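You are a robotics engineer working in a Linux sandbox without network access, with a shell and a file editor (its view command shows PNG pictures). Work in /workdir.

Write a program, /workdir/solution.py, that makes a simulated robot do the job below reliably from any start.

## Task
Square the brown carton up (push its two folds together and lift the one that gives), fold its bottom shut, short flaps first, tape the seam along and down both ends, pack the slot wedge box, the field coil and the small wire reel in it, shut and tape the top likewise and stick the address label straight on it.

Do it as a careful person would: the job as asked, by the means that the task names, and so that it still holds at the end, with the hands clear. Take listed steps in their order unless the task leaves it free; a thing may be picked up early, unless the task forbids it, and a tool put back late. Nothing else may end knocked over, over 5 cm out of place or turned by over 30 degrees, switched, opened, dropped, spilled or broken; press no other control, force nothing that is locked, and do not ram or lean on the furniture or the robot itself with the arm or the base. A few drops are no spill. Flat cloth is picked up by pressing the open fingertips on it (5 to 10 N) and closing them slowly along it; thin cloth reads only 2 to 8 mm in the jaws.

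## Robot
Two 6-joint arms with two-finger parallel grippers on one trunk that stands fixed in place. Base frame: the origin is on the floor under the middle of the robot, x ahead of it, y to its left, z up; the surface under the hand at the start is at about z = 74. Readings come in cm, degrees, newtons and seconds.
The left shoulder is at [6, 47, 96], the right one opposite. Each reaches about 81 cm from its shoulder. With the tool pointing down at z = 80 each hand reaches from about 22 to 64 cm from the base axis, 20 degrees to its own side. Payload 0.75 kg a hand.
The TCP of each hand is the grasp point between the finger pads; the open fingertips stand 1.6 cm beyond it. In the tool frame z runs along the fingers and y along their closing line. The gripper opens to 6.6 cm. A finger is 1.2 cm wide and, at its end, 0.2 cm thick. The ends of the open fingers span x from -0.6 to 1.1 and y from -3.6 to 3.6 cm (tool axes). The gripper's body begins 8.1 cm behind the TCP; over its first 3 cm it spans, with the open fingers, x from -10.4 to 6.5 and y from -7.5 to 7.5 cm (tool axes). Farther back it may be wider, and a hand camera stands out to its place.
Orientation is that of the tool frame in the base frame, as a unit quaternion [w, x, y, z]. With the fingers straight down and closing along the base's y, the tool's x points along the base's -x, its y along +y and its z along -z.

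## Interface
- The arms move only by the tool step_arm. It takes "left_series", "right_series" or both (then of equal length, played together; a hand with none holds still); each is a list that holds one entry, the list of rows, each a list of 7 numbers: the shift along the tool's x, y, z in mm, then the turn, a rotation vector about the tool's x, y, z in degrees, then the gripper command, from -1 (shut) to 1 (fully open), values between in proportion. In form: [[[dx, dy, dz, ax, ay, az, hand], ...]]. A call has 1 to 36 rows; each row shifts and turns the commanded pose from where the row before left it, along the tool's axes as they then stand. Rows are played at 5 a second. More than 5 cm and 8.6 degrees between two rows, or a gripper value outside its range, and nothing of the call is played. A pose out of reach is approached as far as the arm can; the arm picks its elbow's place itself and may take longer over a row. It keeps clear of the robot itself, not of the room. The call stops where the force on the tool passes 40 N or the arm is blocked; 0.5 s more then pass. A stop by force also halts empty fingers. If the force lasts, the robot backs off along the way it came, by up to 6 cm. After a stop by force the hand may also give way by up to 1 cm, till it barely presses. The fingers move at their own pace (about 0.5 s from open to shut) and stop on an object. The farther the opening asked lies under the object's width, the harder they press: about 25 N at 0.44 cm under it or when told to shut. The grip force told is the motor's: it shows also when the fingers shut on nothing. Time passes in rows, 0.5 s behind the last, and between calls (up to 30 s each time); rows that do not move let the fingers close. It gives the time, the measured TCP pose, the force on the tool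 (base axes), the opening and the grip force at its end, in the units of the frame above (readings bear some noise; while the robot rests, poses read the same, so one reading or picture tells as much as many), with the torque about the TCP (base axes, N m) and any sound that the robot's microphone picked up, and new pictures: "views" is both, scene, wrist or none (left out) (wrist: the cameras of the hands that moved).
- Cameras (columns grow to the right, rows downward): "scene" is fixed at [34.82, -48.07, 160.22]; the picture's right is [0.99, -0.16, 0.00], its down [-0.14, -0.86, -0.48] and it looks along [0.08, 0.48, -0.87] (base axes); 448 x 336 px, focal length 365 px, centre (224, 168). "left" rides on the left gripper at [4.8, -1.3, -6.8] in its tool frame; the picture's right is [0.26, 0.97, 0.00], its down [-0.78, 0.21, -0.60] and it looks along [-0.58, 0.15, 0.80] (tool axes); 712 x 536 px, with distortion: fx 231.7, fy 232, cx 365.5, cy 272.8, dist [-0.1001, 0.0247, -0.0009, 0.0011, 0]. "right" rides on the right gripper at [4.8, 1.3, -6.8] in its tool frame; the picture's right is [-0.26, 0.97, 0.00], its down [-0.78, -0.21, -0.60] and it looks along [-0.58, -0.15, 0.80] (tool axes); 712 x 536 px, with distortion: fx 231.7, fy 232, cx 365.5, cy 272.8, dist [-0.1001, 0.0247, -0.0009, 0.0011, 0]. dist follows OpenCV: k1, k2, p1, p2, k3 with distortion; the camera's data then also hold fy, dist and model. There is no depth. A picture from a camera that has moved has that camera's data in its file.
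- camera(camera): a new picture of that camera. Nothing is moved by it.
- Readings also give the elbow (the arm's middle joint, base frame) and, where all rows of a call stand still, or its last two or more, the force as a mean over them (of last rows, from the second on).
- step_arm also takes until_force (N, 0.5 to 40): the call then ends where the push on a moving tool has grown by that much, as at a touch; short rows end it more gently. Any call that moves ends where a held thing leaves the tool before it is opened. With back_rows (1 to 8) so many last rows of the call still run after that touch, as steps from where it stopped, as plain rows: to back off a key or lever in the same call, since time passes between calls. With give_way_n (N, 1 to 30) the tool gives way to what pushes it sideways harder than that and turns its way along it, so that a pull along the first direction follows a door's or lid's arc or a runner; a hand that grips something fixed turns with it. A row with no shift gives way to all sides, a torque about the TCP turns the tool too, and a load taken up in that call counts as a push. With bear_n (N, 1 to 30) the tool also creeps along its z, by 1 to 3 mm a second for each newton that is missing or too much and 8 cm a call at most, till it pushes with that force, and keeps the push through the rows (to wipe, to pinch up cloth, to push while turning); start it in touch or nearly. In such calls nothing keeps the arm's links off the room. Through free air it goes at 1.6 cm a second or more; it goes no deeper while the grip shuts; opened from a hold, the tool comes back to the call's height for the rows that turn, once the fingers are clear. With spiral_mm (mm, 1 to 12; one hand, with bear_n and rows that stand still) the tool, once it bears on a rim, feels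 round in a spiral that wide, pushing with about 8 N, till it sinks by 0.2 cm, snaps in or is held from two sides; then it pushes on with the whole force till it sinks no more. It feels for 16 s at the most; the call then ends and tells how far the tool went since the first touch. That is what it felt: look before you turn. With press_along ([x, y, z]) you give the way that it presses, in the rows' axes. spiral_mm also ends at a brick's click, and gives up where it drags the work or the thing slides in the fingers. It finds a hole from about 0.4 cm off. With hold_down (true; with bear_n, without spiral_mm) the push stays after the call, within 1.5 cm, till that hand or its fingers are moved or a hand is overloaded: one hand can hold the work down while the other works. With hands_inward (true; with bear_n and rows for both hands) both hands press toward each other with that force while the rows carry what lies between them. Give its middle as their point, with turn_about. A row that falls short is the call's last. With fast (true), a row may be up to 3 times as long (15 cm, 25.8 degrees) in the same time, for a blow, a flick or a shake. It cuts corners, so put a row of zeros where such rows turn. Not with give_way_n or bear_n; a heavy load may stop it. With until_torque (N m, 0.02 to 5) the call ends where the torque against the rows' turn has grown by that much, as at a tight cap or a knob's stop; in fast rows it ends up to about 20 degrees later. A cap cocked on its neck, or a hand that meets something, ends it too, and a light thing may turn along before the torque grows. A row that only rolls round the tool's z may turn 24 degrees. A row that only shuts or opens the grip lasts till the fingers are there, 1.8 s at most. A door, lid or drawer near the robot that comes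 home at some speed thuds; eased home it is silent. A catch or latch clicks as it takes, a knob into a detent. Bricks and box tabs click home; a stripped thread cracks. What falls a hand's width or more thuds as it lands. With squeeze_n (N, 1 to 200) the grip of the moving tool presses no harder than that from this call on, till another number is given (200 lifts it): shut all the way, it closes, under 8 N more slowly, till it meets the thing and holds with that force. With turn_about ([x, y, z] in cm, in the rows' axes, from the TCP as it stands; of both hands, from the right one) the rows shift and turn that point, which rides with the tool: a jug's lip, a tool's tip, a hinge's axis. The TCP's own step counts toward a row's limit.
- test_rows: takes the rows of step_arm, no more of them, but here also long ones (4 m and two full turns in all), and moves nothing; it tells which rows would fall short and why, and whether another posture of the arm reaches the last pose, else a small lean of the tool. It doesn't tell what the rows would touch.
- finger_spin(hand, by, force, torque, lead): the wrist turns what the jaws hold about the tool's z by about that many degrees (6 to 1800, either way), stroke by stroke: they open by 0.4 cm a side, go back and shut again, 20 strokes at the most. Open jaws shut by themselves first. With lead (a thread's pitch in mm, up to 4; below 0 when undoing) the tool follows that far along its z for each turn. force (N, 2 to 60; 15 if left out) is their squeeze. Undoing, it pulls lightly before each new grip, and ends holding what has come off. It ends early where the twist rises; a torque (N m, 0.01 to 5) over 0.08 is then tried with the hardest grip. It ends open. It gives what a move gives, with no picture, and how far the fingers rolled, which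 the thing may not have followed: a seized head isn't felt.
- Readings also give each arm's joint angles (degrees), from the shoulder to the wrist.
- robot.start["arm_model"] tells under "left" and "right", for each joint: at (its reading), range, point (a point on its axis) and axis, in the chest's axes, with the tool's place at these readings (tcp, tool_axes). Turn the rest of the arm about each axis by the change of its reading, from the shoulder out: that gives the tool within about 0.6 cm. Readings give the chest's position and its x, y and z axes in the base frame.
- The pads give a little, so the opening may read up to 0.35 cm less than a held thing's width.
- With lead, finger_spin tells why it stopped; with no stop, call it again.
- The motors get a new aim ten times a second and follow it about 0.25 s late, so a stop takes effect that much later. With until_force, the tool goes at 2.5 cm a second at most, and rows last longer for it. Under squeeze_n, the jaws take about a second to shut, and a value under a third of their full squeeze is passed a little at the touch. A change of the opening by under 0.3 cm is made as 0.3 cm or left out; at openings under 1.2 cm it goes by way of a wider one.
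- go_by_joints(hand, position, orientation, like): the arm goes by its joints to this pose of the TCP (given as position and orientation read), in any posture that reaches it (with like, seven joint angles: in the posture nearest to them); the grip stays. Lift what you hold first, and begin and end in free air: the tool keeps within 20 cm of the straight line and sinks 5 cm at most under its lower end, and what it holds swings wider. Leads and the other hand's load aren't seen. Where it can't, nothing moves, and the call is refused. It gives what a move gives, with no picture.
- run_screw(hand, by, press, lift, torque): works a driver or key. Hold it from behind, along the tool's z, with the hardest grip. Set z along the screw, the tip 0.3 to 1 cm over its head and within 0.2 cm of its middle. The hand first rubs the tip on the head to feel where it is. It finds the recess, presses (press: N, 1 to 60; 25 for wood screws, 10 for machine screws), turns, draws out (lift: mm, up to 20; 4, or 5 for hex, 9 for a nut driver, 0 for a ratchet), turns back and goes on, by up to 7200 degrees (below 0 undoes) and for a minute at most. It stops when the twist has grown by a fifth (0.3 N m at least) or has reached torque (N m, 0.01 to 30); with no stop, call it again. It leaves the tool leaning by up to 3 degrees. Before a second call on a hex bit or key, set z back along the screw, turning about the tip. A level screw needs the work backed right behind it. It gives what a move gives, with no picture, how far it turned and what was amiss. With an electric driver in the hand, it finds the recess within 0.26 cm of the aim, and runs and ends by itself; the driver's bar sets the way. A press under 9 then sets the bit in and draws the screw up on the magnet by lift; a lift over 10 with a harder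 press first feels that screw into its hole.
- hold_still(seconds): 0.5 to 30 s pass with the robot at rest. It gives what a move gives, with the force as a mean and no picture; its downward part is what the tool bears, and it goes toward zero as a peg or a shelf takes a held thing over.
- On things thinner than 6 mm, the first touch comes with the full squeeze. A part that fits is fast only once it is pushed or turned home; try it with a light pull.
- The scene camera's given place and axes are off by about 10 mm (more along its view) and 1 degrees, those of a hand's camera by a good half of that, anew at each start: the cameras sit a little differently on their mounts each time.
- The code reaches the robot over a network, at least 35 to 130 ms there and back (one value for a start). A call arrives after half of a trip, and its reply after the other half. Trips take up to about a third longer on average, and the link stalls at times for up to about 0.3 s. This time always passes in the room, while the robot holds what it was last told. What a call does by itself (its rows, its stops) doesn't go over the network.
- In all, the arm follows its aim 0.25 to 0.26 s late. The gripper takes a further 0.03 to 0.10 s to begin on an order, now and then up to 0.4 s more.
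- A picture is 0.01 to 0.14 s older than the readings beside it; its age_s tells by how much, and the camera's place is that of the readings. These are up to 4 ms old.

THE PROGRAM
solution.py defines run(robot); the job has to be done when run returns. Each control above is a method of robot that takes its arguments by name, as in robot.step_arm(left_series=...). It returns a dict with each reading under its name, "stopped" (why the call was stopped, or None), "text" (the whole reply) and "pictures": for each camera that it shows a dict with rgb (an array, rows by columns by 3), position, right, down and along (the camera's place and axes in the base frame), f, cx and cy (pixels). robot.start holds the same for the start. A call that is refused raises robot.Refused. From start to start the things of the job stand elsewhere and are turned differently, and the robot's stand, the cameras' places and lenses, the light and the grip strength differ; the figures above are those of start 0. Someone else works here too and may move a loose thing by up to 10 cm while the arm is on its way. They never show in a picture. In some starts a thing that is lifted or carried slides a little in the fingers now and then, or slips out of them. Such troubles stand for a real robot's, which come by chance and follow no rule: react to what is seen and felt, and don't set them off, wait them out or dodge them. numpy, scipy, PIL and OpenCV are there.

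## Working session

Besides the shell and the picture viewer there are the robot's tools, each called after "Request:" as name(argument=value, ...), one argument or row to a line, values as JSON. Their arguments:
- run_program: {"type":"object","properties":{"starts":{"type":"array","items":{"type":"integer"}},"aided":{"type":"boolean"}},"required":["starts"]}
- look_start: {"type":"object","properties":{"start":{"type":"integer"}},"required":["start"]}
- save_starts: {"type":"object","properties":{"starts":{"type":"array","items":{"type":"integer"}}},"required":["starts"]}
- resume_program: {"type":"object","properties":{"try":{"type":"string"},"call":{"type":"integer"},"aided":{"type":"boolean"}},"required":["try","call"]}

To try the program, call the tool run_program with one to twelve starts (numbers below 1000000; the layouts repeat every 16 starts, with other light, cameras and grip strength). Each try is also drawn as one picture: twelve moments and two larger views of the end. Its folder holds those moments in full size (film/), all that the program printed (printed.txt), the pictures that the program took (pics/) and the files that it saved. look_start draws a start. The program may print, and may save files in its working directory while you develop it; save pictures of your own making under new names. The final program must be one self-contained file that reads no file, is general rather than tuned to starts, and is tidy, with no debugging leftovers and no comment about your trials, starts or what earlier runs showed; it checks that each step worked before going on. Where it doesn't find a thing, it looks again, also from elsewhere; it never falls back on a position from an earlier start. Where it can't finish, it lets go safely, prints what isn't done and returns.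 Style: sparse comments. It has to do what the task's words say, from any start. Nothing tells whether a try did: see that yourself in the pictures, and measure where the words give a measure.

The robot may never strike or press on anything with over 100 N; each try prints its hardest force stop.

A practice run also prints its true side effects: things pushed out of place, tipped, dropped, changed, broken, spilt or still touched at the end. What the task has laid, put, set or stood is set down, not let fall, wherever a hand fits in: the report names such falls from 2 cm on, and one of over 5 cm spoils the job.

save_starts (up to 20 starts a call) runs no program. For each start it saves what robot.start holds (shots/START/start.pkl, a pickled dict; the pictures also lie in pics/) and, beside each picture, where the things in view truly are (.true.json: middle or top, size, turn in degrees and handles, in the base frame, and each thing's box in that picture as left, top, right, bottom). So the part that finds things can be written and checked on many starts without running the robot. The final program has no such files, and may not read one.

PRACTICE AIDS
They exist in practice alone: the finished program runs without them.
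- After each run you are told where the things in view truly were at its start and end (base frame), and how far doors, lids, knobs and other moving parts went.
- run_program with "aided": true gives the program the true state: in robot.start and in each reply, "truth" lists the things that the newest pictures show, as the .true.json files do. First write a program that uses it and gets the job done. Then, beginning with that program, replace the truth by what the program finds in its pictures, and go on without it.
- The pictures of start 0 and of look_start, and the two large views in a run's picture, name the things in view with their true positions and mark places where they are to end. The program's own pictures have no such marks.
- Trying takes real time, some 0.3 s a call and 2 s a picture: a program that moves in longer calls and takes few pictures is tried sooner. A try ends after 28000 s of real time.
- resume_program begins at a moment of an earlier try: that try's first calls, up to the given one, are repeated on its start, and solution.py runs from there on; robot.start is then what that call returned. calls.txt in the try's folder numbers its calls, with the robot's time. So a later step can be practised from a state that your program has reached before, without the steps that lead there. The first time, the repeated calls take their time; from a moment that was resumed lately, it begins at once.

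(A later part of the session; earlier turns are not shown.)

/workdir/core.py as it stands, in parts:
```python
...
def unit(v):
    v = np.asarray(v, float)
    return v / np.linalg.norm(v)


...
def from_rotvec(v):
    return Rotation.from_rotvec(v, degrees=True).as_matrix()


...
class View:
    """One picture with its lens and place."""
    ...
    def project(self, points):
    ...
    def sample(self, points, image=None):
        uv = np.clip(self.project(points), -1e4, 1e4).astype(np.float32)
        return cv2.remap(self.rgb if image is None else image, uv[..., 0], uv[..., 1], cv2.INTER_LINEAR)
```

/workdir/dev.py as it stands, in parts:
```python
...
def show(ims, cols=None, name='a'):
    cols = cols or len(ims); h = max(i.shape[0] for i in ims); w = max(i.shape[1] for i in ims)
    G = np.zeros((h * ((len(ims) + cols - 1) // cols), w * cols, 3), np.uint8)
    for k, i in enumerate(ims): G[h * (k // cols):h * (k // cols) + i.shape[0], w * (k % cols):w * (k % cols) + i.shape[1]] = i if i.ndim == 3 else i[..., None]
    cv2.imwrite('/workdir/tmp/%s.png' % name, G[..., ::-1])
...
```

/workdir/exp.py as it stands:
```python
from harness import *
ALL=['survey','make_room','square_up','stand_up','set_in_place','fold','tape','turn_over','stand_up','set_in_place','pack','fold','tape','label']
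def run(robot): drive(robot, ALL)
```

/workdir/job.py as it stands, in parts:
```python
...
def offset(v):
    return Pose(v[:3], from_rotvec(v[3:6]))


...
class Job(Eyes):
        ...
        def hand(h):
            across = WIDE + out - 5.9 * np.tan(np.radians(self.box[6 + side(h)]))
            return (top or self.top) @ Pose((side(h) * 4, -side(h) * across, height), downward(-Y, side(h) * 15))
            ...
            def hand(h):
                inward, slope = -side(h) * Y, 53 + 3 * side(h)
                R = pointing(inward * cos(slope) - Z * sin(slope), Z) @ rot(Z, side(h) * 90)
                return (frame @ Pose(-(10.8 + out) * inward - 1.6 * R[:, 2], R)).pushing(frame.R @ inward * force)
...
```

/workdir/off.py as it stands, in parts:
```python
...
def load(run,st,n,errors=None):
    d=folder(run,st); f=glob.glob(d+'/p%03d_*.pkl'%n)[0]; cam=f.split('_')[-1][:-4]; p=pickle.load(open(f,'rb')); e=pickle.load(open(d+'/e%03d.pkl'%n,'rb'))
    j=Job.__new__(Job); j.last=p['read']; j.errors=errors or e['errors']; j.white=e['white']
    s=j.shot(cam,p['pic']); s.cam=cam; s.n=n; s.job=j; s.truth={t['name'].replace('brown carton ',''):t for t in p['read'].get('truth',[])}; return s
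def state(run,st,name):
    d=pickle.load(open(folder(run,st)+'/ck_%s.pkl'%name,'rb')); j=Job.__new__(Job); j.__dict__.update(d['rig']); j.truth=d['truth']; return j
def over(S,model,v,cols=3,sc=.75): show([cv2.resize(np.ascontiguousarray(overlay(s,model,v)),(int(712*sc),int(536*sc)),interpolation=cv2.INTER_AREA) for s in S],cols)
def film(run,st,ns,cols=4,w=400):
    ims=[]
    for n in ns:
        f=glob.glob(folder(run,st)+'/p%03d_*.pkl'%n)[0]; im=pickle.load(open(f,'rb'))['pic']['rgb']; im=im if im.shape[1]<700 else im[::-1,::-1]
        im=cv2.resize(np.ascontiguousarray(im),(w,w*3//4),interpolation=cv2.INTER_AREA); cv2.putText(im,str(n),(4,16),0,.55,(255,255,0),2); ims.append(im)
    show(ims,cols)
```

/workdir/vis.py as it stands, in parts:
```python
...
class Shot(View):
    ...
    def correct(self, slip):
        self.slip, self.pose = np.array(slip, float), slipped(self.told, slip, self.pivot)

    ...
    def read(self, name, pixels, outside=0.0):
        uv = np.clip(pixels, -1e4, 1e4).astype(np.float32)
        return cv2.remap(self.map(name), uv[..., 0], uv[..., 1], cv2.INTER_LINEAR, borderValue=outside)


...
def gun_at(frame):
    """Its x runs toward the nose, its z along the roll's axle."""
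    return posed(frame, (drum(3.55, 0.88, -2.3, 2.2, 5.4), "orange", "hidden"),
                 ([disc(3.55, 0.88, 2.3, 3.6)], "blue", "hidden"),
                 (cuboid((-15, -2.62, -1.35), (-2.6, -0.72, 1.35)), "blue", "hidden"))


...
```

View /workdir/tmp/a.png

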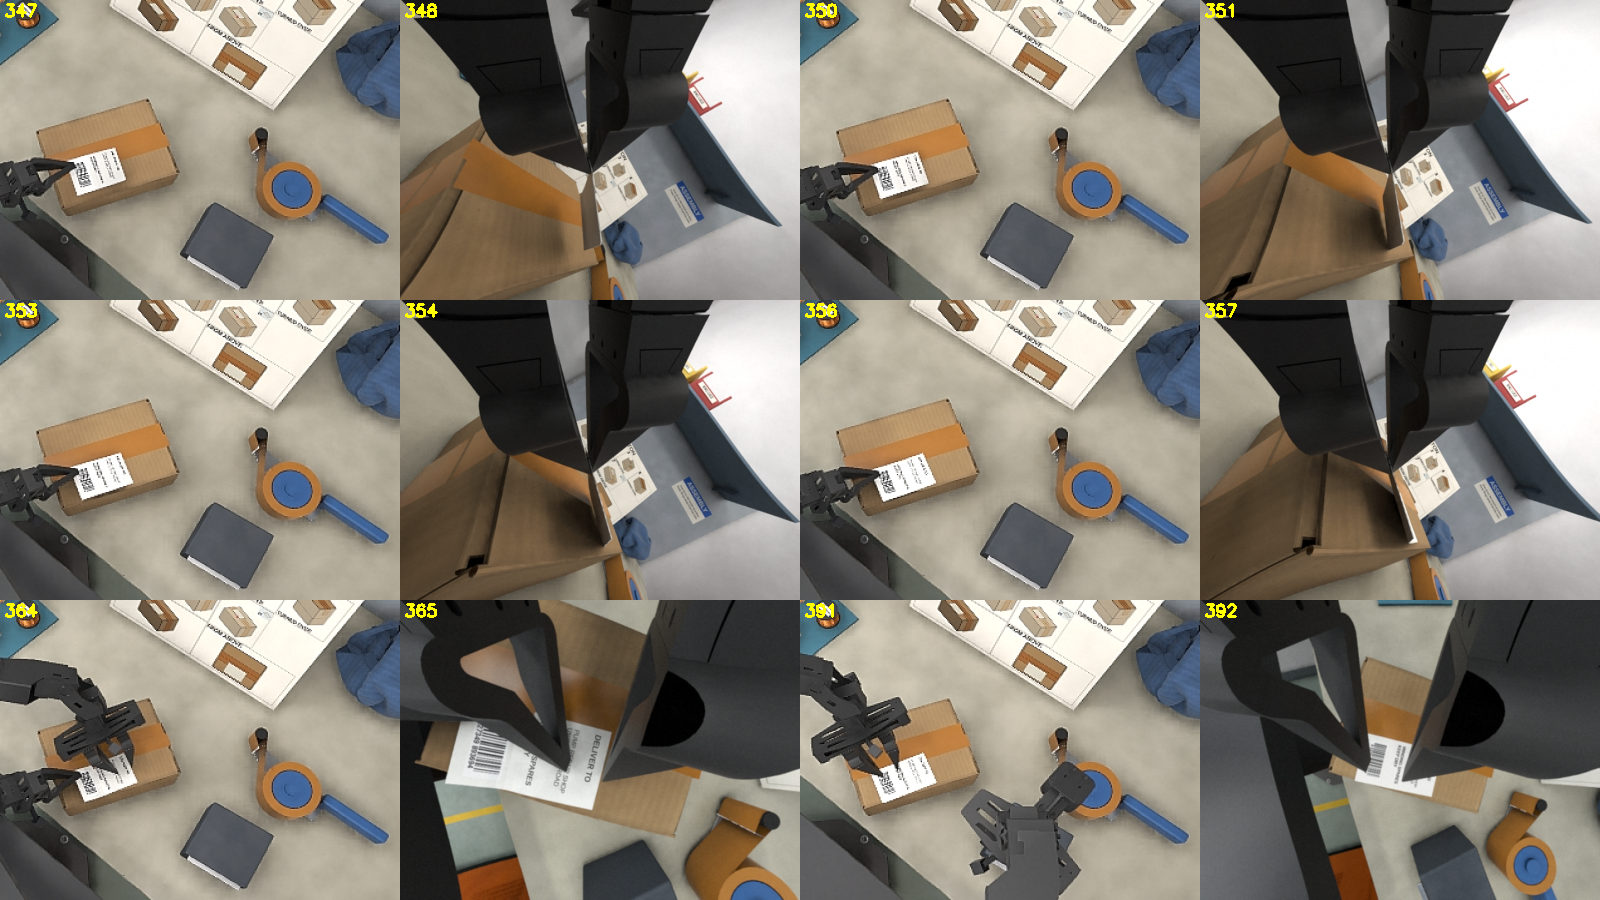

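```bash
cd /workdir && python3 - <<'EOF'
from off import *
print([f.split('/')[-1][1:-4] for f in sorted(glob.glob('runs/078_start8/p[23]*.pkl'))][8:22])
film(78,8,[146,147,322,323,241,244,245,360],4,400)
EOF
```

```text
['219_left', '223_scene', '226_left', '227_scene', '229_scene', '230_left', '236_scene', '237_left', '241_scene', '244_left', '245_scene', '247_scene', '248_left', '249_right']
```

View /workdir/tmp/a.png

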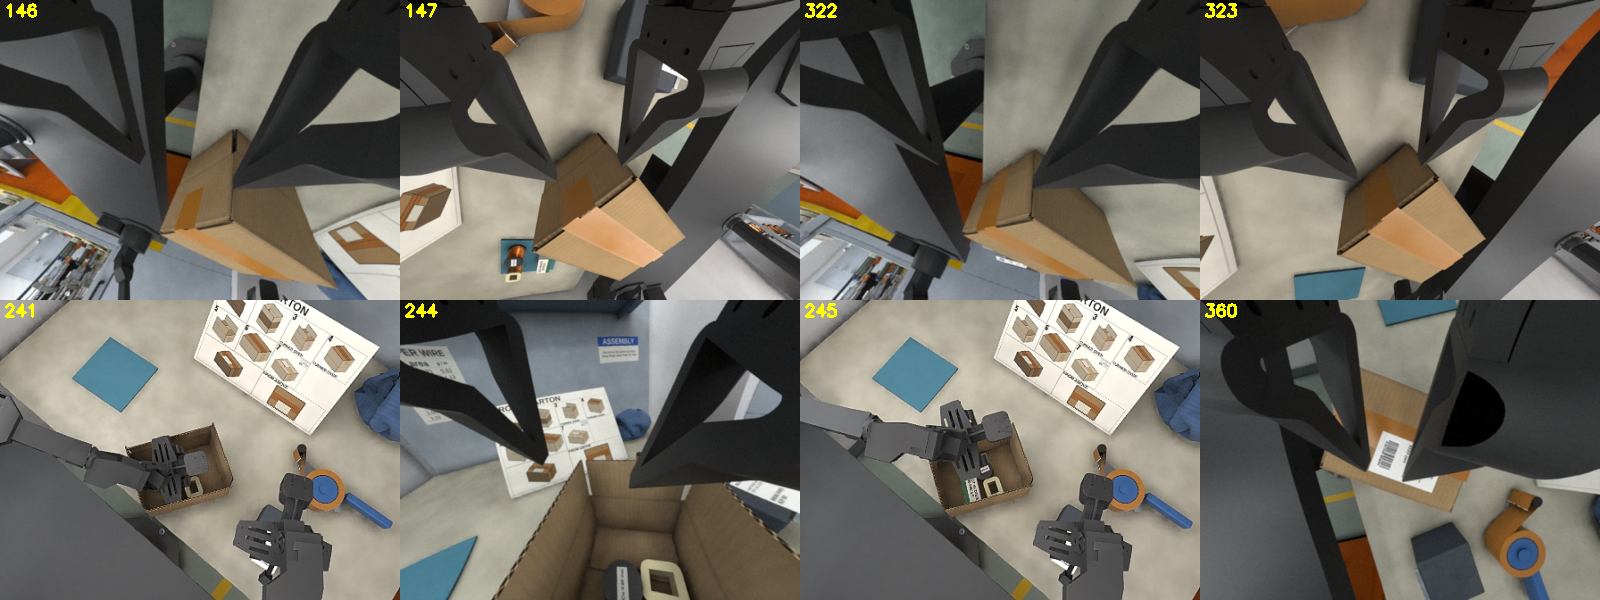

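```bash
cd /workdir && python3 - <<'EOF'
from off import *
best=[]
for st in (8,2,0):
  for f in glob.glob('runs/078_start%d/p*_right.pkl'%st)+glob.glob('runs/078_start%d/p*_left.pkl'%st):
    d=pickle.load(open(f,'rb')); v=View(d['pic']); T={t['name']:t for t in d['read'].get('truth',[])}
    if 'carton leaflet' in T:
        c=vec(*T['carton leaflet']['centre']); uv=v.project(c); best.append((np.linalg.norm(v.pose.p-c)+np.linalg.norm(uv-(365,400))/15,f,uv,T['carton leaflet']))
best.sort(key=lambda b:b[0]); print([b[:3] for b in best[:3]],best[0][3])
ims=[]
for b in best[:2]:
    v=View(pickle.load(open(b[1],'rb'))['pic']); t=b[3]; c=vec(*t['centre']); a=rot(Z,t['yaw'])@X; n=np.cross(Z,a); up=unit(n*cos(55)+Z*sin(55))
    S,T=np.meshgrid(np.arange(-22,22,1/17),np.arange(-18,18,1/17)); ims.append(v.sample(c+S[...,None]*a-T[...,None]*up))
show(ims)
EOF
grep heard runs/062_*/printed.txt runs/050_*/printed.txt runs/051_*/printed.txt | cut -c1-140; sed -n '/>> pack2/,/#192/p' runs/078_start8/log.txt | cut -c1-150
```

```text
[(np.float64(53.31468715987942), 'runs/078_start2/p203_left.pkl', array([409.7, 354.3])), (np.float64(53.38218254245827), 'runs/078_start2/p190_left.pkl', array([410.5, 353.2])), (np.float64(54.710975747146655), 'runs/078_start2/p207_left.pkl', array([456.5, 351.6]))] {'name': 'carton leaflet', 'centre': [77.3, 1.8, 87.3], 'size': [42.0, 19.3, 26.5], 'yaw': -91.0, 'tilt': 0, 'foot_top_z': [74.0, 100.5]}
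runs/062_start8/printed.txt:#282 mv t=344.7 | R[48.6 -12.2 103.8] F[7 -0 -13] w2.2 heard: rip, snap, rip
runs/062_start8/printed.txt:#284 mv t=347.3 | R[45.7 -10.2 105.5] F[10 6 8] w2.2 heard: rip
runs/062_start8/printed.txt:#286 mv t=349.3 | R[41.5 -7.4 105.4] F[11 10 4] w2.2 heard: rip
runs/062_start8/printed.txt:#291 mv t=363.3 | R[23.3 5.6 100.9] F[1 -14 1] w2.2 heard: rip, rip, rip, rip
runs/062_start8/printed.txt:#294 mv t=366.1 | L[40.9 -0.1 86.8] F[8 -3 29] w6.5 heard: rip
runs/062_start8/printed.txt:#295 mv t=367.7 | R[18.6 8.4 99.3] F[1 -17 -5] w2.2 heard: rip
runs/062_start8/printed.txt:#300 mv t=372.5 | R[17.9 10.8 90.7] F[-3 0 1] w2.2 heard: rip
runs/062_start8/printed.txt:#306 mv t=382.5 | R[43.9 -20.5 117.9] F[-9 -5 -13] w2.2 heard: snap
runs/050_start8/printed.txt:#160 mv t=187.0 | R[19.6 8.3 106.1] F[1 -11 4] w2.3 heard: rip
runs/050_start8/printed.txt:#162 mv t=188.8 | R[15.4 10.8 104.0] F[3 -21 -7] w2.2 heard: rip
runs/050_start8/printed.txt:#165 mv t=191.2 | R[17.6 11.0 103.4] F[-7 29 -4] w2.2 heard: rip
runs/050_start8/printed.txt:#171 mv t=194.2 | R[17.8 10.7 99.9] F[-5 4 2] w2.2 heard: rip
runs/050_start8/printed.txt:#175 mv t=196.9 | R[21.7 8.1 103.3] F[-4 25 -4] w2.3 heard: snap
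>> pack2
#188 mv t=274.7 | L[35.6 4.8 90.2] F[1 -2 4] w2.9 | R[34.5 -12.3 91.1] F[2 0 5] w2.9
#189 mv t=276.2 | L[36.0 6.5 90.4] F[6 -23 -3] w3.1 | R[31.4 -15.2 91.1] F[12 19 -1] w3.1
#190 mv t=278.4 | L[36.8 6.5 97.2] F[0 -1 -6] w2.9 | R[33.2 -14.7 97.8] F[0 -0 -7] w2.9
#191 mv t=281.4 | R[31.5 -29.6 103.2] F[9 5 2] w2.9
#192 mv t=284.3 | L[43.2 32.2 88.0] F[1 1 3] w6.6
```

View /workdir/tmp/a.png

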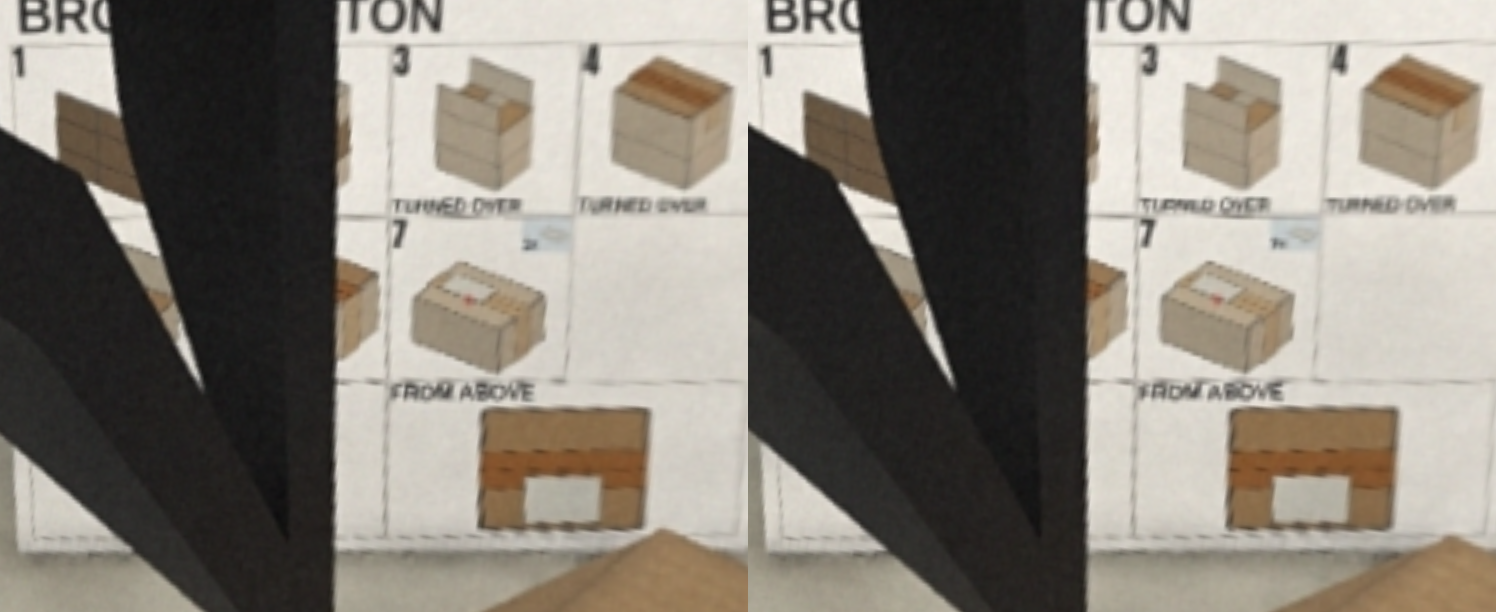

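```bash
cd /workdir && python3 - <<'EOF'
from off import *
import time
# in-hand fit in tool axes, several starts
for st,ns in ((2,(107,108,109)),(5,(108,109,110)),(13,(108,109,110)),(0,(107,108,109)),(8,(108,109,110)),(8,(282,283,284))):
    S=[load(78,st,n) for n in ns]; j=S[0].job; hand=j.at('right'); out=[]
    t=S[0].truth.get('blue tape gun') or S[1].truth.get('blue tape gun'); G=hand@GRIP.inv(); c=vec(*t['centre']); a=G.R@vec(-9.4,-1.67,0); b=vec(*t['handles'][0])-c
    R=from_rotvec(np.degrees(np.cross(unit(a),unit(b))))@G.R; true=c+R@ROLLER
    model=lambda v: gun_at(hand@offset(v)@GRIP.inv())
    for a0 in (-12,0,12):
        for s in S: s.correct(s.effect@j.errors.mean)
        f=Fit(j.errors,S,model,vec(0,0,0,0,a0,0),(.8,.4,.8,3,12,3),np.zeros(6))
        print(st,a0,f1(f.values),f.count,'%.2f'%f.grade,f.grades.tolist(),'err',f1(rot(Z,-147)@(hand@offset(f.values)@GRIP.inv()@ROLLER-true)))
    if st==5: over(S,model,f.values)
EOF
```

```text
2 -12 [0.2 -0.0 0.3 -0.1 -9.3 0.0] 586 0.60 [[176, 368], [138, 265], [272, 350]] err [0.2 0.4 0.1]
2 0 [0.2 -0.0 0.3 -0.0 -9.3 -0.1] 579 0.59 [[176, 367], [135, 271], [268, 348]] err [0.1 0.4 0.1]
2 12 [0.2 -0.1 0.3 -0.1 -9.2 0.0] 581 0.59 [[176, 367], [133, 266], [272, 350]] err [0.1 0.4 0.1]
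5 -12 [0.3 0.0 0.2 -1.1 -10.6 -0.8] 540 0.63 [[98, 208], [160, 292], [282, 362]] err [0.4 -0.0 0.1]
5 0 [0.3 0.0 0.2 -1.0 -10.6 -0.7] 528 0.62 [[98, 210], [148, 281], [282, 362]] err [0.4 -0.1 0.1]
5 12 [0.3 0.0 0.2 -1.1 -10.6 -0.8] 536 0.62 [[98, 208], [160, 294], [278, 358]] err [0.4 -0.0 0.1]
13 -12 [0.2 -0.1 0.2 -0.0 -5.9 -1.1] 668 0.73 [[260, 314], [170, 286], [238, 318]] err [0.2 0.7 0.0]
13 0 [0.3 -0.1 0.2 -0.1 -6.0 -1.0] 668 0.73 [[268, 322], [166, 284], [234, 310]] err [0.2 0.7 0.1]
13 12 [0.2 -0.1 0.2 -0.1 -5.9 -1.1] 674 0.73 [[264, 320], [174, 282], [236, 316]] err [0.2 0.8 0.1]
0 -12 [0.1 -0.0 0.2 0.3 -10.8 -1.2] 475 0.70 [[119, 131], [121, 273], [235, 275]] err [-0.0 -0.1 0.1]
0 0 [0.1 -0.0 0.2 0.4 -10.8 -1.2] 473 0.69 [[119, 133], [123, 272], [231, 277]] err [-0.0 -0.1 0.1]
0 12 [0.1 -0.1 0.7 0.3 -10.2 -1.2] 487 0.67 [[119, 135], [136, 313], [232, 284]] err [-0.1 -0.1 -0.4]
8 -12 [-0.0 0.1 -0.0 0.7 0.1 0.6] 512 0.70 [[102, 184], [172, 246], [238, 302]] err [0.4 -0.0 0.1]
8 0 [-0.1 0.1 -0.0 0.7 0.1 0.6] 508 0.70 [[98, 180], [172, 248], [238, 302]] err [0.3 -0.1 0.1]
8 12 [-0.0 0.1 -0.0 0.7 0.1 0.6] 512 0.70 [[102, 182], [172, 244], [238, 302]] err [0.3 -0.1 0.1]
8 -12 [-0.3 0.1 0.3 0.5 0.5 0.4] 494 0.66 [[80, 140], [184, 290], [230, 316]] err [0.4 -0.0 0.1]
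8 0 [-0.3 0.1 0.3 0.5 0.4 0.4] 500 0.65 [[80, 140], [192, 308], [228, 316]] err [0.4 -0.1 0.1]
8 12 [-0.3 0.1 0.3 0.5 0.4 0.4] 496 0.67 [[80, 140], [184, 286], [232, 318]] err [0.4 -0.0 0.1]
```

View /workdir/tmp/a.png

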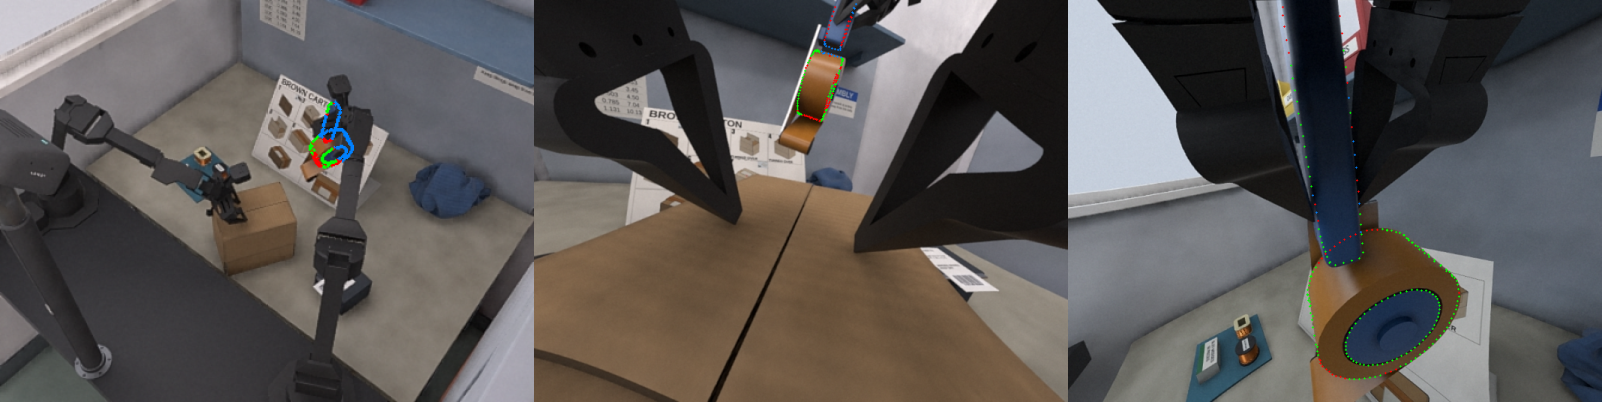

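```bash
cd /workdir && python3 - <<'EOF'
from off import *
def warmth(s,pts): 
    uv=s.project(pts)[None]; return np.median(s.read('warm',uv)), s.read('hidden',uv,1.0).mean(), np.median(s.sample(pts[None],s.tone)[0,:,2])
for st,ns,name in ((8,(145,146,147),'tape'),(8,(321,322,323),'tape2'),(2,(145,146,147),'tape'),(0,(146,147,148),'tape')):
    j=state(78,st,name); S=[load(78,st,n,j.errors) for n in ns]; top=j.top
    for s in S:
        out=[]
        for e,z in ((-10.85,-3),(-8,0),(-4,0),(0,0),(4,0),(8,0),(10.85,-3)):
            g=lambda n: top@np.array([[e+(a if z==0 else 0),m+b,z+(a if z else 0)] for a in(-.6,0,.6) for b in(-.4,0,.4) for m in n])
            a,b=warmth(s,g((-1,1))),warmth(s,g((-4.5,4.5))); out.append('%.2f/%.2f(%.1f)'%(a[0],b[0],a[2]))
        print(st,name,s.cam[:2],*out)
EOF
```

```text
8 tape sc 0.85/0.34(-0.3) 0.90/0.37(-0.3) 0.88/0.37(-0.3) 0.82/0.37(-0.2) 0.75/0.37(-0.2) 0.67/0.37(-0.1) 0.56/0.30(-0.1)
8 tape le 0.36/0.37(-0.0) 1.03/0.34(-0.3) 0.95/0.35(-0.2) 0.66/0.35(-0.1) 0.65/0.35(-0.1) 0.71/0.35(-0.1) 1.24/0.38(-0.7)
8 tape ri 0.89/0.40(-0.9) 0.48/0.36(-0.0) 0.52/0.36(-0.0) 0.42/0.36(0.0) 0.40/0.36(0.1) 0.38/0.35(0.1) 0.37/0.36(0.1)
8 tape2 sc 0.85/0.33(-0.3) 0.89/0.37(-0.3) 0.85/0.37(-0.3) 0.80/0.37(-0.3) 0.74/0.37(-0.2) 0.65/0.37(-0.1) 0.49/0.26(-0.1)
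8 tape2 le 0.35/0.36(-0.0) 0.93/0.35(-0.3) 0.96/0.34(-0.3) 0.68/0.35(-0.1) 0.65/0.35(-0.1) 0.68/0.35(-0.1) 1.15/0.38(-0.7)
8 tape2 ri 1.02/0.43(-1.0) 0.59/0.37(-0.2) 0.56/0.36(-0.1) 0.51/0.36(-0.1) 0.50/0.35(-0.1) 0.49/0.35(-0.1) 0.43/0.40(-0.1)
2 tape sc 0.38/0.38(-0.5) 0.39/0.38(-0.5) 0.39/0.38(-0.6) 0.10/0.39(-1.0) 0.39/0.38(-0.5) 0.39/0.37(-0.4) 0.36/0.34(-0.4)
2 tape le 0.39/0.38(-0.2) 0.38/0.38(-0.2) 0.38/0.38(-0.2) 0.38/0.38(-0.2) 0.37/0.41(-0.2) 0.36/0.41(-0.6) 0.39/0.39(-0.4)
2 tape ri 0.40/0.40(-0.8) 0.39/0.36(-0.6) 0.28/0.36(-2.8) 0.35/0.36(-0.1) 0.36/0.36(-0.1) 0.36/0.35(-0.1) 0.36/0.36(-0.1)
0 tape sc 0.39/0.37(-0.8) 0.36/0.36(-0.2) 0.37/0.35(-0.2) 0.36/0.36(-0.2) 0.36/0.35(-0.2) 0.36/0.36(-0.1) 0.36/0.37(-0.1)
0 tape le 0.38/0.37(-0.1) 0.38/0.37(-0.1) 0.38/0.37(-0.1) 0.37/0.38(-0.1) 0.36/0.38(-0.6) 0.39/0.35(-0.4) 0.41/0.40(-0.4)
0 tape ri 0.42/0.41(-0.8) 0.38/0.36(-0.5) 0.38/0.33(-0.7) 0.25/0.32(-2.9) 0.37/0.34(-0.7) 0.34/0.34(-0.1) 0.35/0.34(-1.3)
```

```bash
cd /workdir && wc -l core.py vis.py job.py exp.py harness.py dry.py off.py && cat core.py
```

```text
  405 core.py
  378 vis.py
  573 job.py
    3 exp.py
   74 harness.py
   50 dry.py
   16 off.py
 1499 total
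import numpy as np
import cv2
from scipy.linalg import block_diag
from scipy.spatial.transform import Rotation

HANDS = ("left", "right")
X, Y, Z = np.eye(3)
DOWN = np.diag([-1.0, 1.0, -1.0])


class Failed(Exception):
    pass


# ---------------------------------------------------------------- geometry

def vec(*a):
    return np.array(a, float)


def cos(degrees):
    return np.cos(np.radians(degrees))


def sin(degrees):
    return np.sin(np.radians(degrees))


def unit(v):
    v = np.asarray(v, float)
    return v / np.linalg.norm(v)


def rot(axis, degrees):
    return Rotation.from_rotvec(unit(axis) * degrees, degrees=True).as_matrix()


def rotvec(R):
    return Rotation.from_matrix(R).as_rotvec(degrees=True)


def from_rotvec(v):
    return Rotation.from_rotvec(v, degrees=True).as_matrix()


def heading(v):
    return np.degrees(np.arctan2(v[1], v[0]))


def wrap(a, period=360.0):
    return (a + period / 2) % period - period / 2


def tool(z, y):
    """Tool axes with the fingers along z, closing as nearly as possible along y."""
    z = unit(z)
    y = unit(y - z * np.dot(y, z))
    return np.column_stack([np.cross(y, z), y, z])


class Pose:
    """A place and axes; for a hand also the force it is to push with there."""

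    def __init__(self, p=(0, 0, 0), R=np.eye(3), push=(0, 0, 0)):
        self.p, self.R, self.push = np.array(p, float), np.array(R, float), np.array(push, float)

    def pushing(self, force):
        return Pose(self.p, self.R, force)

    def __matmul__(self, o):
        if isinstance(o, Pose):
            return Pose(self.p + self.R @ o.p, self.R @ o.R)
        return self.p + np.asarray(o, float) @ self.R.T

    def __add__(self, shift):
        return Pose(self.p + shift, self.R, self.push)

    def __sub__(self, shift):
        return Pose(self.p - shift, self.R, self.push)

    def inv(self):
        return Pose(-self.R.T @ self.p, self.R.T)

    def back(self, cm):
        return self + self.R[:, 2] * -cm

    def turned(self, axis, degrees, about=None):
        about = self.p if about is None else about
        Q = rot(axis, degrees)
        return Pose(about + Q @ (self.p - about), Q @ self.R, self.push)

    def toward(self, o, t):
        return Pose(self.p + t * (o.p - self.p), self.R @ from_rotvec(t * rotvec(self.R.T @ o.R)),
                    self.push + t * (o.push - self.push))

    def gap(self, o):
        return np.linalg.norm(o.p - self.p), np.linalg.norm(rotvec(self.R.T @ o.R))


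def slipped(pose, slip, pivot):
    Q = from_rotvec(slip[3:])
    return Pose(pivot + slip[:3] + Q @ (pose.p - pivot), Q @ pose.R, pose.push)


# ---------------------------------------------------------------- arms

UPPER, UPPER_BEND, FORE, HAND_LEN = 30.59, 11.2, 30.0, 20.0
LIMITS = np.array([[-175, 175], [-104, 70], [2, 178], [-175, 175], [-105, 126], [-175, 175]], float)


def side(hand):
    return 1 if hand == "left" else -1


def shoulder(hand):
    return vec(6, 47 * side(hand), 96)


def joints_for(hand, pose, near=None):
    """Joint angles that reach the pose: those next to `near`, else with the wrist bent the usual way."""
    s = -side(hand)
    w = pose.p - HAND_LEN * pose.R[:, 2] - shoulder(hand)
    d = np.linalg.norm(w)
    if d > UPPER + FORE - 0.05:
        return None
    az = heading(w)
    slope = np.degrees(np.arctan2(np.hypot(w[0], w[1]), w[2]))
    a = np.degrees(np.arccos(np.clip((UPPER ** 2 + d * d - FORE ** 2) / (2 * UPPER * d), -1, 1)))
    b = np.degrees(np.arccos(np.clip((FORE ** 2 + d * d - UPPER ** 2) / (2 * FORE * d), -1, 1)))
    q2 = slope - a - UPPER_BEND
    M = (rot(Z, az) @ rot(Y, slope + b)).T @ pose.R
    bend = np.degrees(np.arccos(np.clip(M[2, 2], -1, 1)))
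    r1, r2 = heading(M[:, 2]), np.degrees(np.arctan2(M[2, 1], -M[2, 0]))
    both = [vec(s * az, q2, slope + b - q2, wrap(s * r1 + k), m * bend, wrap(s * r2 + k))
            for k, m in ((0, 1), (180, -1))]
    if near is None:
        return both[0]
    for q in both:
        q[[3, 5]] = near[[3, 5]] + wrap(q[[3, 5]] - near[[3, 5]])
    return min(both, key=lambda q: np.abs(q - near)[3:].sum())


def arm_frames(hand, q):
    """Tool pose, and each joint's axis and a point on it."""
    s = -side(hand)
    R1 = rot(Z, s * q[0])
    elbow = shoulder(hand) + UPPER * (R1 @ rot(Y, q[1] + UPPER_BEND))[:, 2]
    R3 = R1 @ rot(Y, q[1] + q[2])
    wrist = elbow + FORE * R3[:, 2]
    R5 = R3 @ rot(Z, s * q[3]) @ rot(Y, q[4])
    axes = np.array([s * Z, R1[:, 1], R1[:, 1], s * R3[:, 2], R5[:, 1], s * R5[:, 2]])
    points = np.array([shoulder(hand), shoulder(hand), elbow, wrist, wrist, wrist])
    return Pose(wrist + HAND_LEN * R5[:, 2], R5 @ rot(Z, s * q[5])), axes, points


def joint_room(q):
    return -99.0 if q is None else float(np.minimum(q - LIMITS[:, 0], LIMITS[:, 1] - q).min())


def swing(hand, q0, goal):
    """Poses from the joints q0 to the goal: the TCP goes straight while the wrist joints turn evenly."""
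    q1 = joints_for(hand, goal)
    if joint_room(q1) < 0:
        raise Failed(f"the {hand} hand cannot reach {np.round(goal.p)}")
    p0, way = arm_frames(hand, q0)[0].p, []
    for t in np.linspace(0, 1, 13)[1:-1]:
        q = q0 + t * (q1 - q0)
        for _ in range(6):
            pose, axes, points = arm_frames(hand, q)
            J = np.radians(np.cross(axes[:3], pose.p - points[:3]).T)
            q[:3] += np.linalg.solve(J.T @ J + 0.003 * np.eye(3), J.T @ (p0 + t * (goal.p - p0) - pose.p))
            q[2] = max(q[2], 22)
        way.append(arm_frames(hand, q)[0])
    return way + [goal]


def grip_for(width):
    return float(np.clip(width / 3.3 - 1, -1, 1))


TIP = vec(0.3, 0, 1.6)
STICTION = vec(0.17, 0.62, 0.45, 0.17, 0.15, 0.13)
SAG = vec(0, 0.020, 0.023, 0.04, 0.035, 0.03)
GIVE = vec(0.787, 0.2, 0.2, 0.743, 0.35, 1.5) / 100


def command_for(hand, q, drift, push=(0, 0, 0), load=None):
    """The pose to ask for so that the soft joints, moving the ways in `drift`, come to rest at q."""
    pose, axes, points = arm_frames(hand, q)
    lever = np.einsum("ij,ij->i", axes, np.cross(pose @ vec(-1.5, 0, -11) - points, -Z))
    torque = np.einsum("ij,ij->i", axes, np.cross(pose @ (TIP if load is None else load[2]) - points, push))
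    if load is not None:
        torque += np.einsum("ij,ij->i", axes, np.cross(pose @ load[1] - points, load[0] * Z))
    return arm_frames(hand, q + STICTION * drift - SAG * lever + GIVE * torque)[0]


def turning(axes, arms):
    """What turns about the axes do to a point at the end of the arms."""
    return np.vstack([np.radians(np.cross(axes, arms)).T, axes.T])


class Errors:
    """What the readings hide: the scene camera's place and, per arm, its joints' zeros, its seat and its camera."""
    AT = {"left": 6, "right": 24}

    def __init__(self):
        arm = [0.7, 0.7, 0.7, 4, 2, 4] + [0.5, 0.5, 0.4, 0.6, 0.6, 0.8] + [0.5] * 6
        self.mean, self.spread = np.zeros(42), np.diag(vec(0.7, 0.7, 1, 0.7, 0.7, 0.7, *arm, *arm) ** 2)

    def on_tool(self, hand, q):
        pose, axes, points = arm_frames(hand, q)
        effect = np.zeros((6, 42))
        effect[:, self.AT[hand]:][:, :12] = np.hstack([turning(axes, pose.p - points), np.eye(6, 3),
                                                       turning(np.eye(3), pose.p - shoulder(hand))])
        return effect

    def on_camera(self, hand, pose, eye):
        effect = np.zeros((6, 42))
        effect[:, self.AT[hand] + 12:][:, :6] = np.hstack([np.eye(6, 3) @ pose.R, turning(pose.R.T, pose.p - eye)])
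        return effect


class Rig:
    """Turns true poses into rows, making up for the readings' errors and the joints' sag and friction."""

    def __init__(self, robot):
        self.robot, self.last, self.errors = robot, robot.start, Errors()
        self.grip = {h: 1.0 for h in HANDS}
        self.drift = {h: np.zeros(6) for h in HANDS}
        self.load = {h: None for h in HANDS}
        self.wanted = {h: self.read(h) for h in HANDS}
        self.asked = {h: command_for(h, self.joints(h), 0) for h in HANDS}

    def read(self, hand):
        w, x, y, z = self.last[hand + "_orientation"]
        return Pose(self.last[hand + "_position"], Rotation.from_quat([x, y, z, w]).as_matrix())

    def joints(self, hand):
        return np.delete(np.array(self.last[hand + "_joint angles"], float), 2)

    def width(self, hand):
        return self.last[hand + "_gripper_width"]

    def truly(self, hand, pose):
        return slipped(pose, self.errors.on_tool(hand, self.joints(hand)) @ self.errors.mean, pose.p)

    def at(self, hand):
        return self.truly(hand, self.read(hand))

    def aim(self, hand):
        return self.truly(hand, self.wanted[hand])

    def touching(self, hand):
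        """Where the hand has come to rest on something; further moves and pushes count from there."""
        self.wanted[hand] = self.read(hand).pushing(self.wanted[hand].push)
        return self.at(hand)

    def as_read(self, hand, pose, near=None):
        """The reading at which the hand is truly at the pose, and its joints."""
        q = joints_for(hand, pose, near)
        for _ in range(2):
            if q is None:
                raise Failed(f"the {hand} hand cannot reach {np.round(pose.p)}")
            read = slipped(pose, -self.errors.on_tool(hand, q) @ self.errors.mean, pose.p)
            q = joints_for(hand, read, q)
        return read, q

    def call(self, name, **kw):
        self.last = getattr(self.robot, name)(**kw)
        return self.last

    def move(self, **kw):
        """Play waypoints (left=..., right=...): each a Pose, a grip value or (Pose, grip)."""
        ways = {}
        for h in [h for h in HANDS if h in kw]:
            items, ways[h] = kw.pop(h), []
            pose, grip, q = self.wanted[h], self.grip[h], self.joints(h)
            for item in items if isinstance(items, list) else [items]:
                for part in item if isinstance(item, tuple) else (item,):
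                    if isinstance(part, Pose):
                        pose, q = self.as_read(h, part, q)
                    else:
                        grip = part
                ways[h].append((pose, grip))
        return self.follow(ways, **kw)

    def follow(self, ways, speed=12.0, spin=32.0, rest=0, **kw):
        now = {h: (self.wanted[h], self.grip[h]) for h in ways}
        steps = {h: [] for h in ways}
        for i in range(max(map(len, ways.values()))):
            goal, n = {h: w[min(i, len(w) - 1)] for h, w in ways.items()}, 1
            for h in ways:
                cm, deg = now[h][0].gap(goal[h][0])
                newtons = np.linalg.norm(goal[h][0].push - now[h][0].push)
                n = max(n, int(np.ceil(max(cm * 5 / speed, deg * 5 / spin, newtons / 5) - 1e-6)))
            for h in ways:
                steps[h] += [(now[h][0].toward(goal[h][0], (k + 1) / n), goal[h][1]) for k in range(n)]
            now = goal
        rows = {h: self.compensate(h, steps[h] + [now[h]] * rest) for h in ways}
        total = len(next(iter(rows.values())))
        size = int(np.ceil(total / np.ceil(total / 36)))
        return all(self.play({h: r[i:i + size] for h, r in rows.items()}, **kw) for i in range(0, total, size))

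    def wanted_joints(self, hand):
        q = joints_for(hand, self.wanted[hand], self.joints(hand))
        return self.joints(hand) if q is None else q

    def compensate(self, hand, steps):
        q, drift, asked, out = self.wanted_joints(hand), self.drift[hand], self.asked[hand], []
        for pose, grip in steps:
            new = joints_for(hand, pose, q)
            if joint_room(new) < 0:
                raise Failed(f"the {hand} hand cannot reach {np.round(pose.p)}")
            drift = np.clip(drift + (new - q) / 0.12, -1, 1)
            q, want = new, command_for(hand, new, drift, pose.push, self.load[hand])
            cm, deg = asked.gap(want)
            asked = asked.toward(want, 1 / max(1, cm / 4.95, deg / 8.5))
            out.append((asked, grip, pose, drift))
        return out

    def play(self, rows, **kw):
        for h, chunk in rows.items():
            poses = [self.asked[h]] + [row[0] for row in chunk]
            shifts = [a.inv() @ b for a, b in zip(poses, poses[1:])]
            kw[h + "_series"] = [[[float(v) for v in (*(10 * d.p), *rotvec(d.R), row[1])]
                                  for d, row in zip(shifts, chunk)]]
        reply = self.call("step_arm", views="none", **kw)
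        cut = bool(reply["stopped"]) or "commanded pose" in reply["text"] or "out of reach" in reply["text"]
        for h, chunk in rows.items():
            self.asked[h], self.grip[h], self.wanted[h], self.drift[h] = chunk[-1]
        if cut:
            self.learn(*rows, gain=1)
        return not cut

    def learn(self, *hands, gain=0.8):
        """In free air: take what is left of the error into the idea of the commanded pose."""
        for h in hands:
            q = joints_for(h, self.read(h), self.joints(h))
            q = self.joints(h) if q is None else q
            self.asked[h] = self.asked[h].toward(command_for(h, q, self.drift[h], load=self.load[h]), gain)
            self.wanted[h] = self.read(h)

    def settle(self, hands, tol):
        goals = {h: self.wanted[h] for h in hands}
        self.learn(*hands)
        for _ in range(3 if tol else 0):
            off = {h: [(g, self.grip[h])] for h, g in goals.items()
                   if self.read(h).gap(g)[0] > tol or self.read(h).gap(g)[1] > 5 * tol}
            if not off:
                break
            self.follow(off)
            self.learn(*off)

    def go(self, tol=None, **kw):
        """A move through free air; with tol, repeated until the readings are that near the goal."""
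        done = self.move(**kw)
        self.settle([h for h in HANDS if h in kw], tol)
        return done

    def travel(self, grip=None, tol=None, speed=20, **goals):
        """A free move that may turn the hands far."""
        ways = {h: [(pose, self.grip[h] if grip is None else grip)
                    for pose in swing(h, self.wanted_joints(h), self.as_read(h, goal)[0])] for h, goal in goals.items()}
        done = self.follow(ways, speed=speed, spin=38)
        self.settle(list(goals), tol)
        return done


# ---------------------------------------------------------------- cameras

class View:
    """One picture with its lens and place."""

    def __init__(self, pic):
        self.rgb = np.asarray(pic["rgb"])
        U, _, V = np.linalg.svd(np.column_stack([pic["right"], pic["down"], pic["along"]]))
        self.pose = Pose(pic["position"], U @ V)
        self.K = np.array([[pic["f"], 0, pic["cx"]], [0, pic.get("fy", pic["f"]), pic["cy"]], [0, 0, 1.0]])
        self.dist = np.array(pic.get("dist", np.zeros(5)), float)

    def project(self, points):
        c = self.pose.inv() @ points
        depth = np.maximum(c[..., 2], 1e-3)
        x, y = c[..., 0] / depth, c[..., 1] / depth
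        k1, k2, p1, p2, k3 = self.dist
        r = np.minimum(x * x + y * y, 9.0)
        s = 1 + r * (k1 + r * (k2 + r * k3))
        xd = x * s + 2 * p1 * x * y + p2 * (r + 2 * x * x)
        yd = y * s + p1 * (r + 2 * y * y) + 2 * p2 * x * y
        return np.stack([self.K[0, 2] + self.K[0, 0] * xd, self.K[1, 2] + self.K[1, 1] * yd], -1)

    def rays(self, pixels):
        pixels = np.asarray(pixels, float)
        xy = cv2.undistortPointsIter(pixels.reshape(-1, 1, 2), self.K, self.dist, None, None,
                                     (cv2.TERM_CRITERIA_COUNT, 25, 0)).reshape(-1, 2)
        d = np.column_stack([xy, np.ones(len(xy))]) @ self.pose.R.T
        return (d / np.linalg.norm(d, axis=1, keepdims=True)).reshape(pixels.shape[:-1] + (3,))

    def on_level(self, pixels, z):
        d = self.rays(pixels)
        return self.pose.p + d * ((z - self.pose.p[2]) / d[..., 2:])

    def sample(self, points, image=None):
        uv = np.clip(self.project(points), -1e4, 1e4).astype(np.float32)
        return cv2.remap(self.rgb if image is None else image, uv[..., 0], uv[..., 1], cv2.INTER_LINEAR)
```

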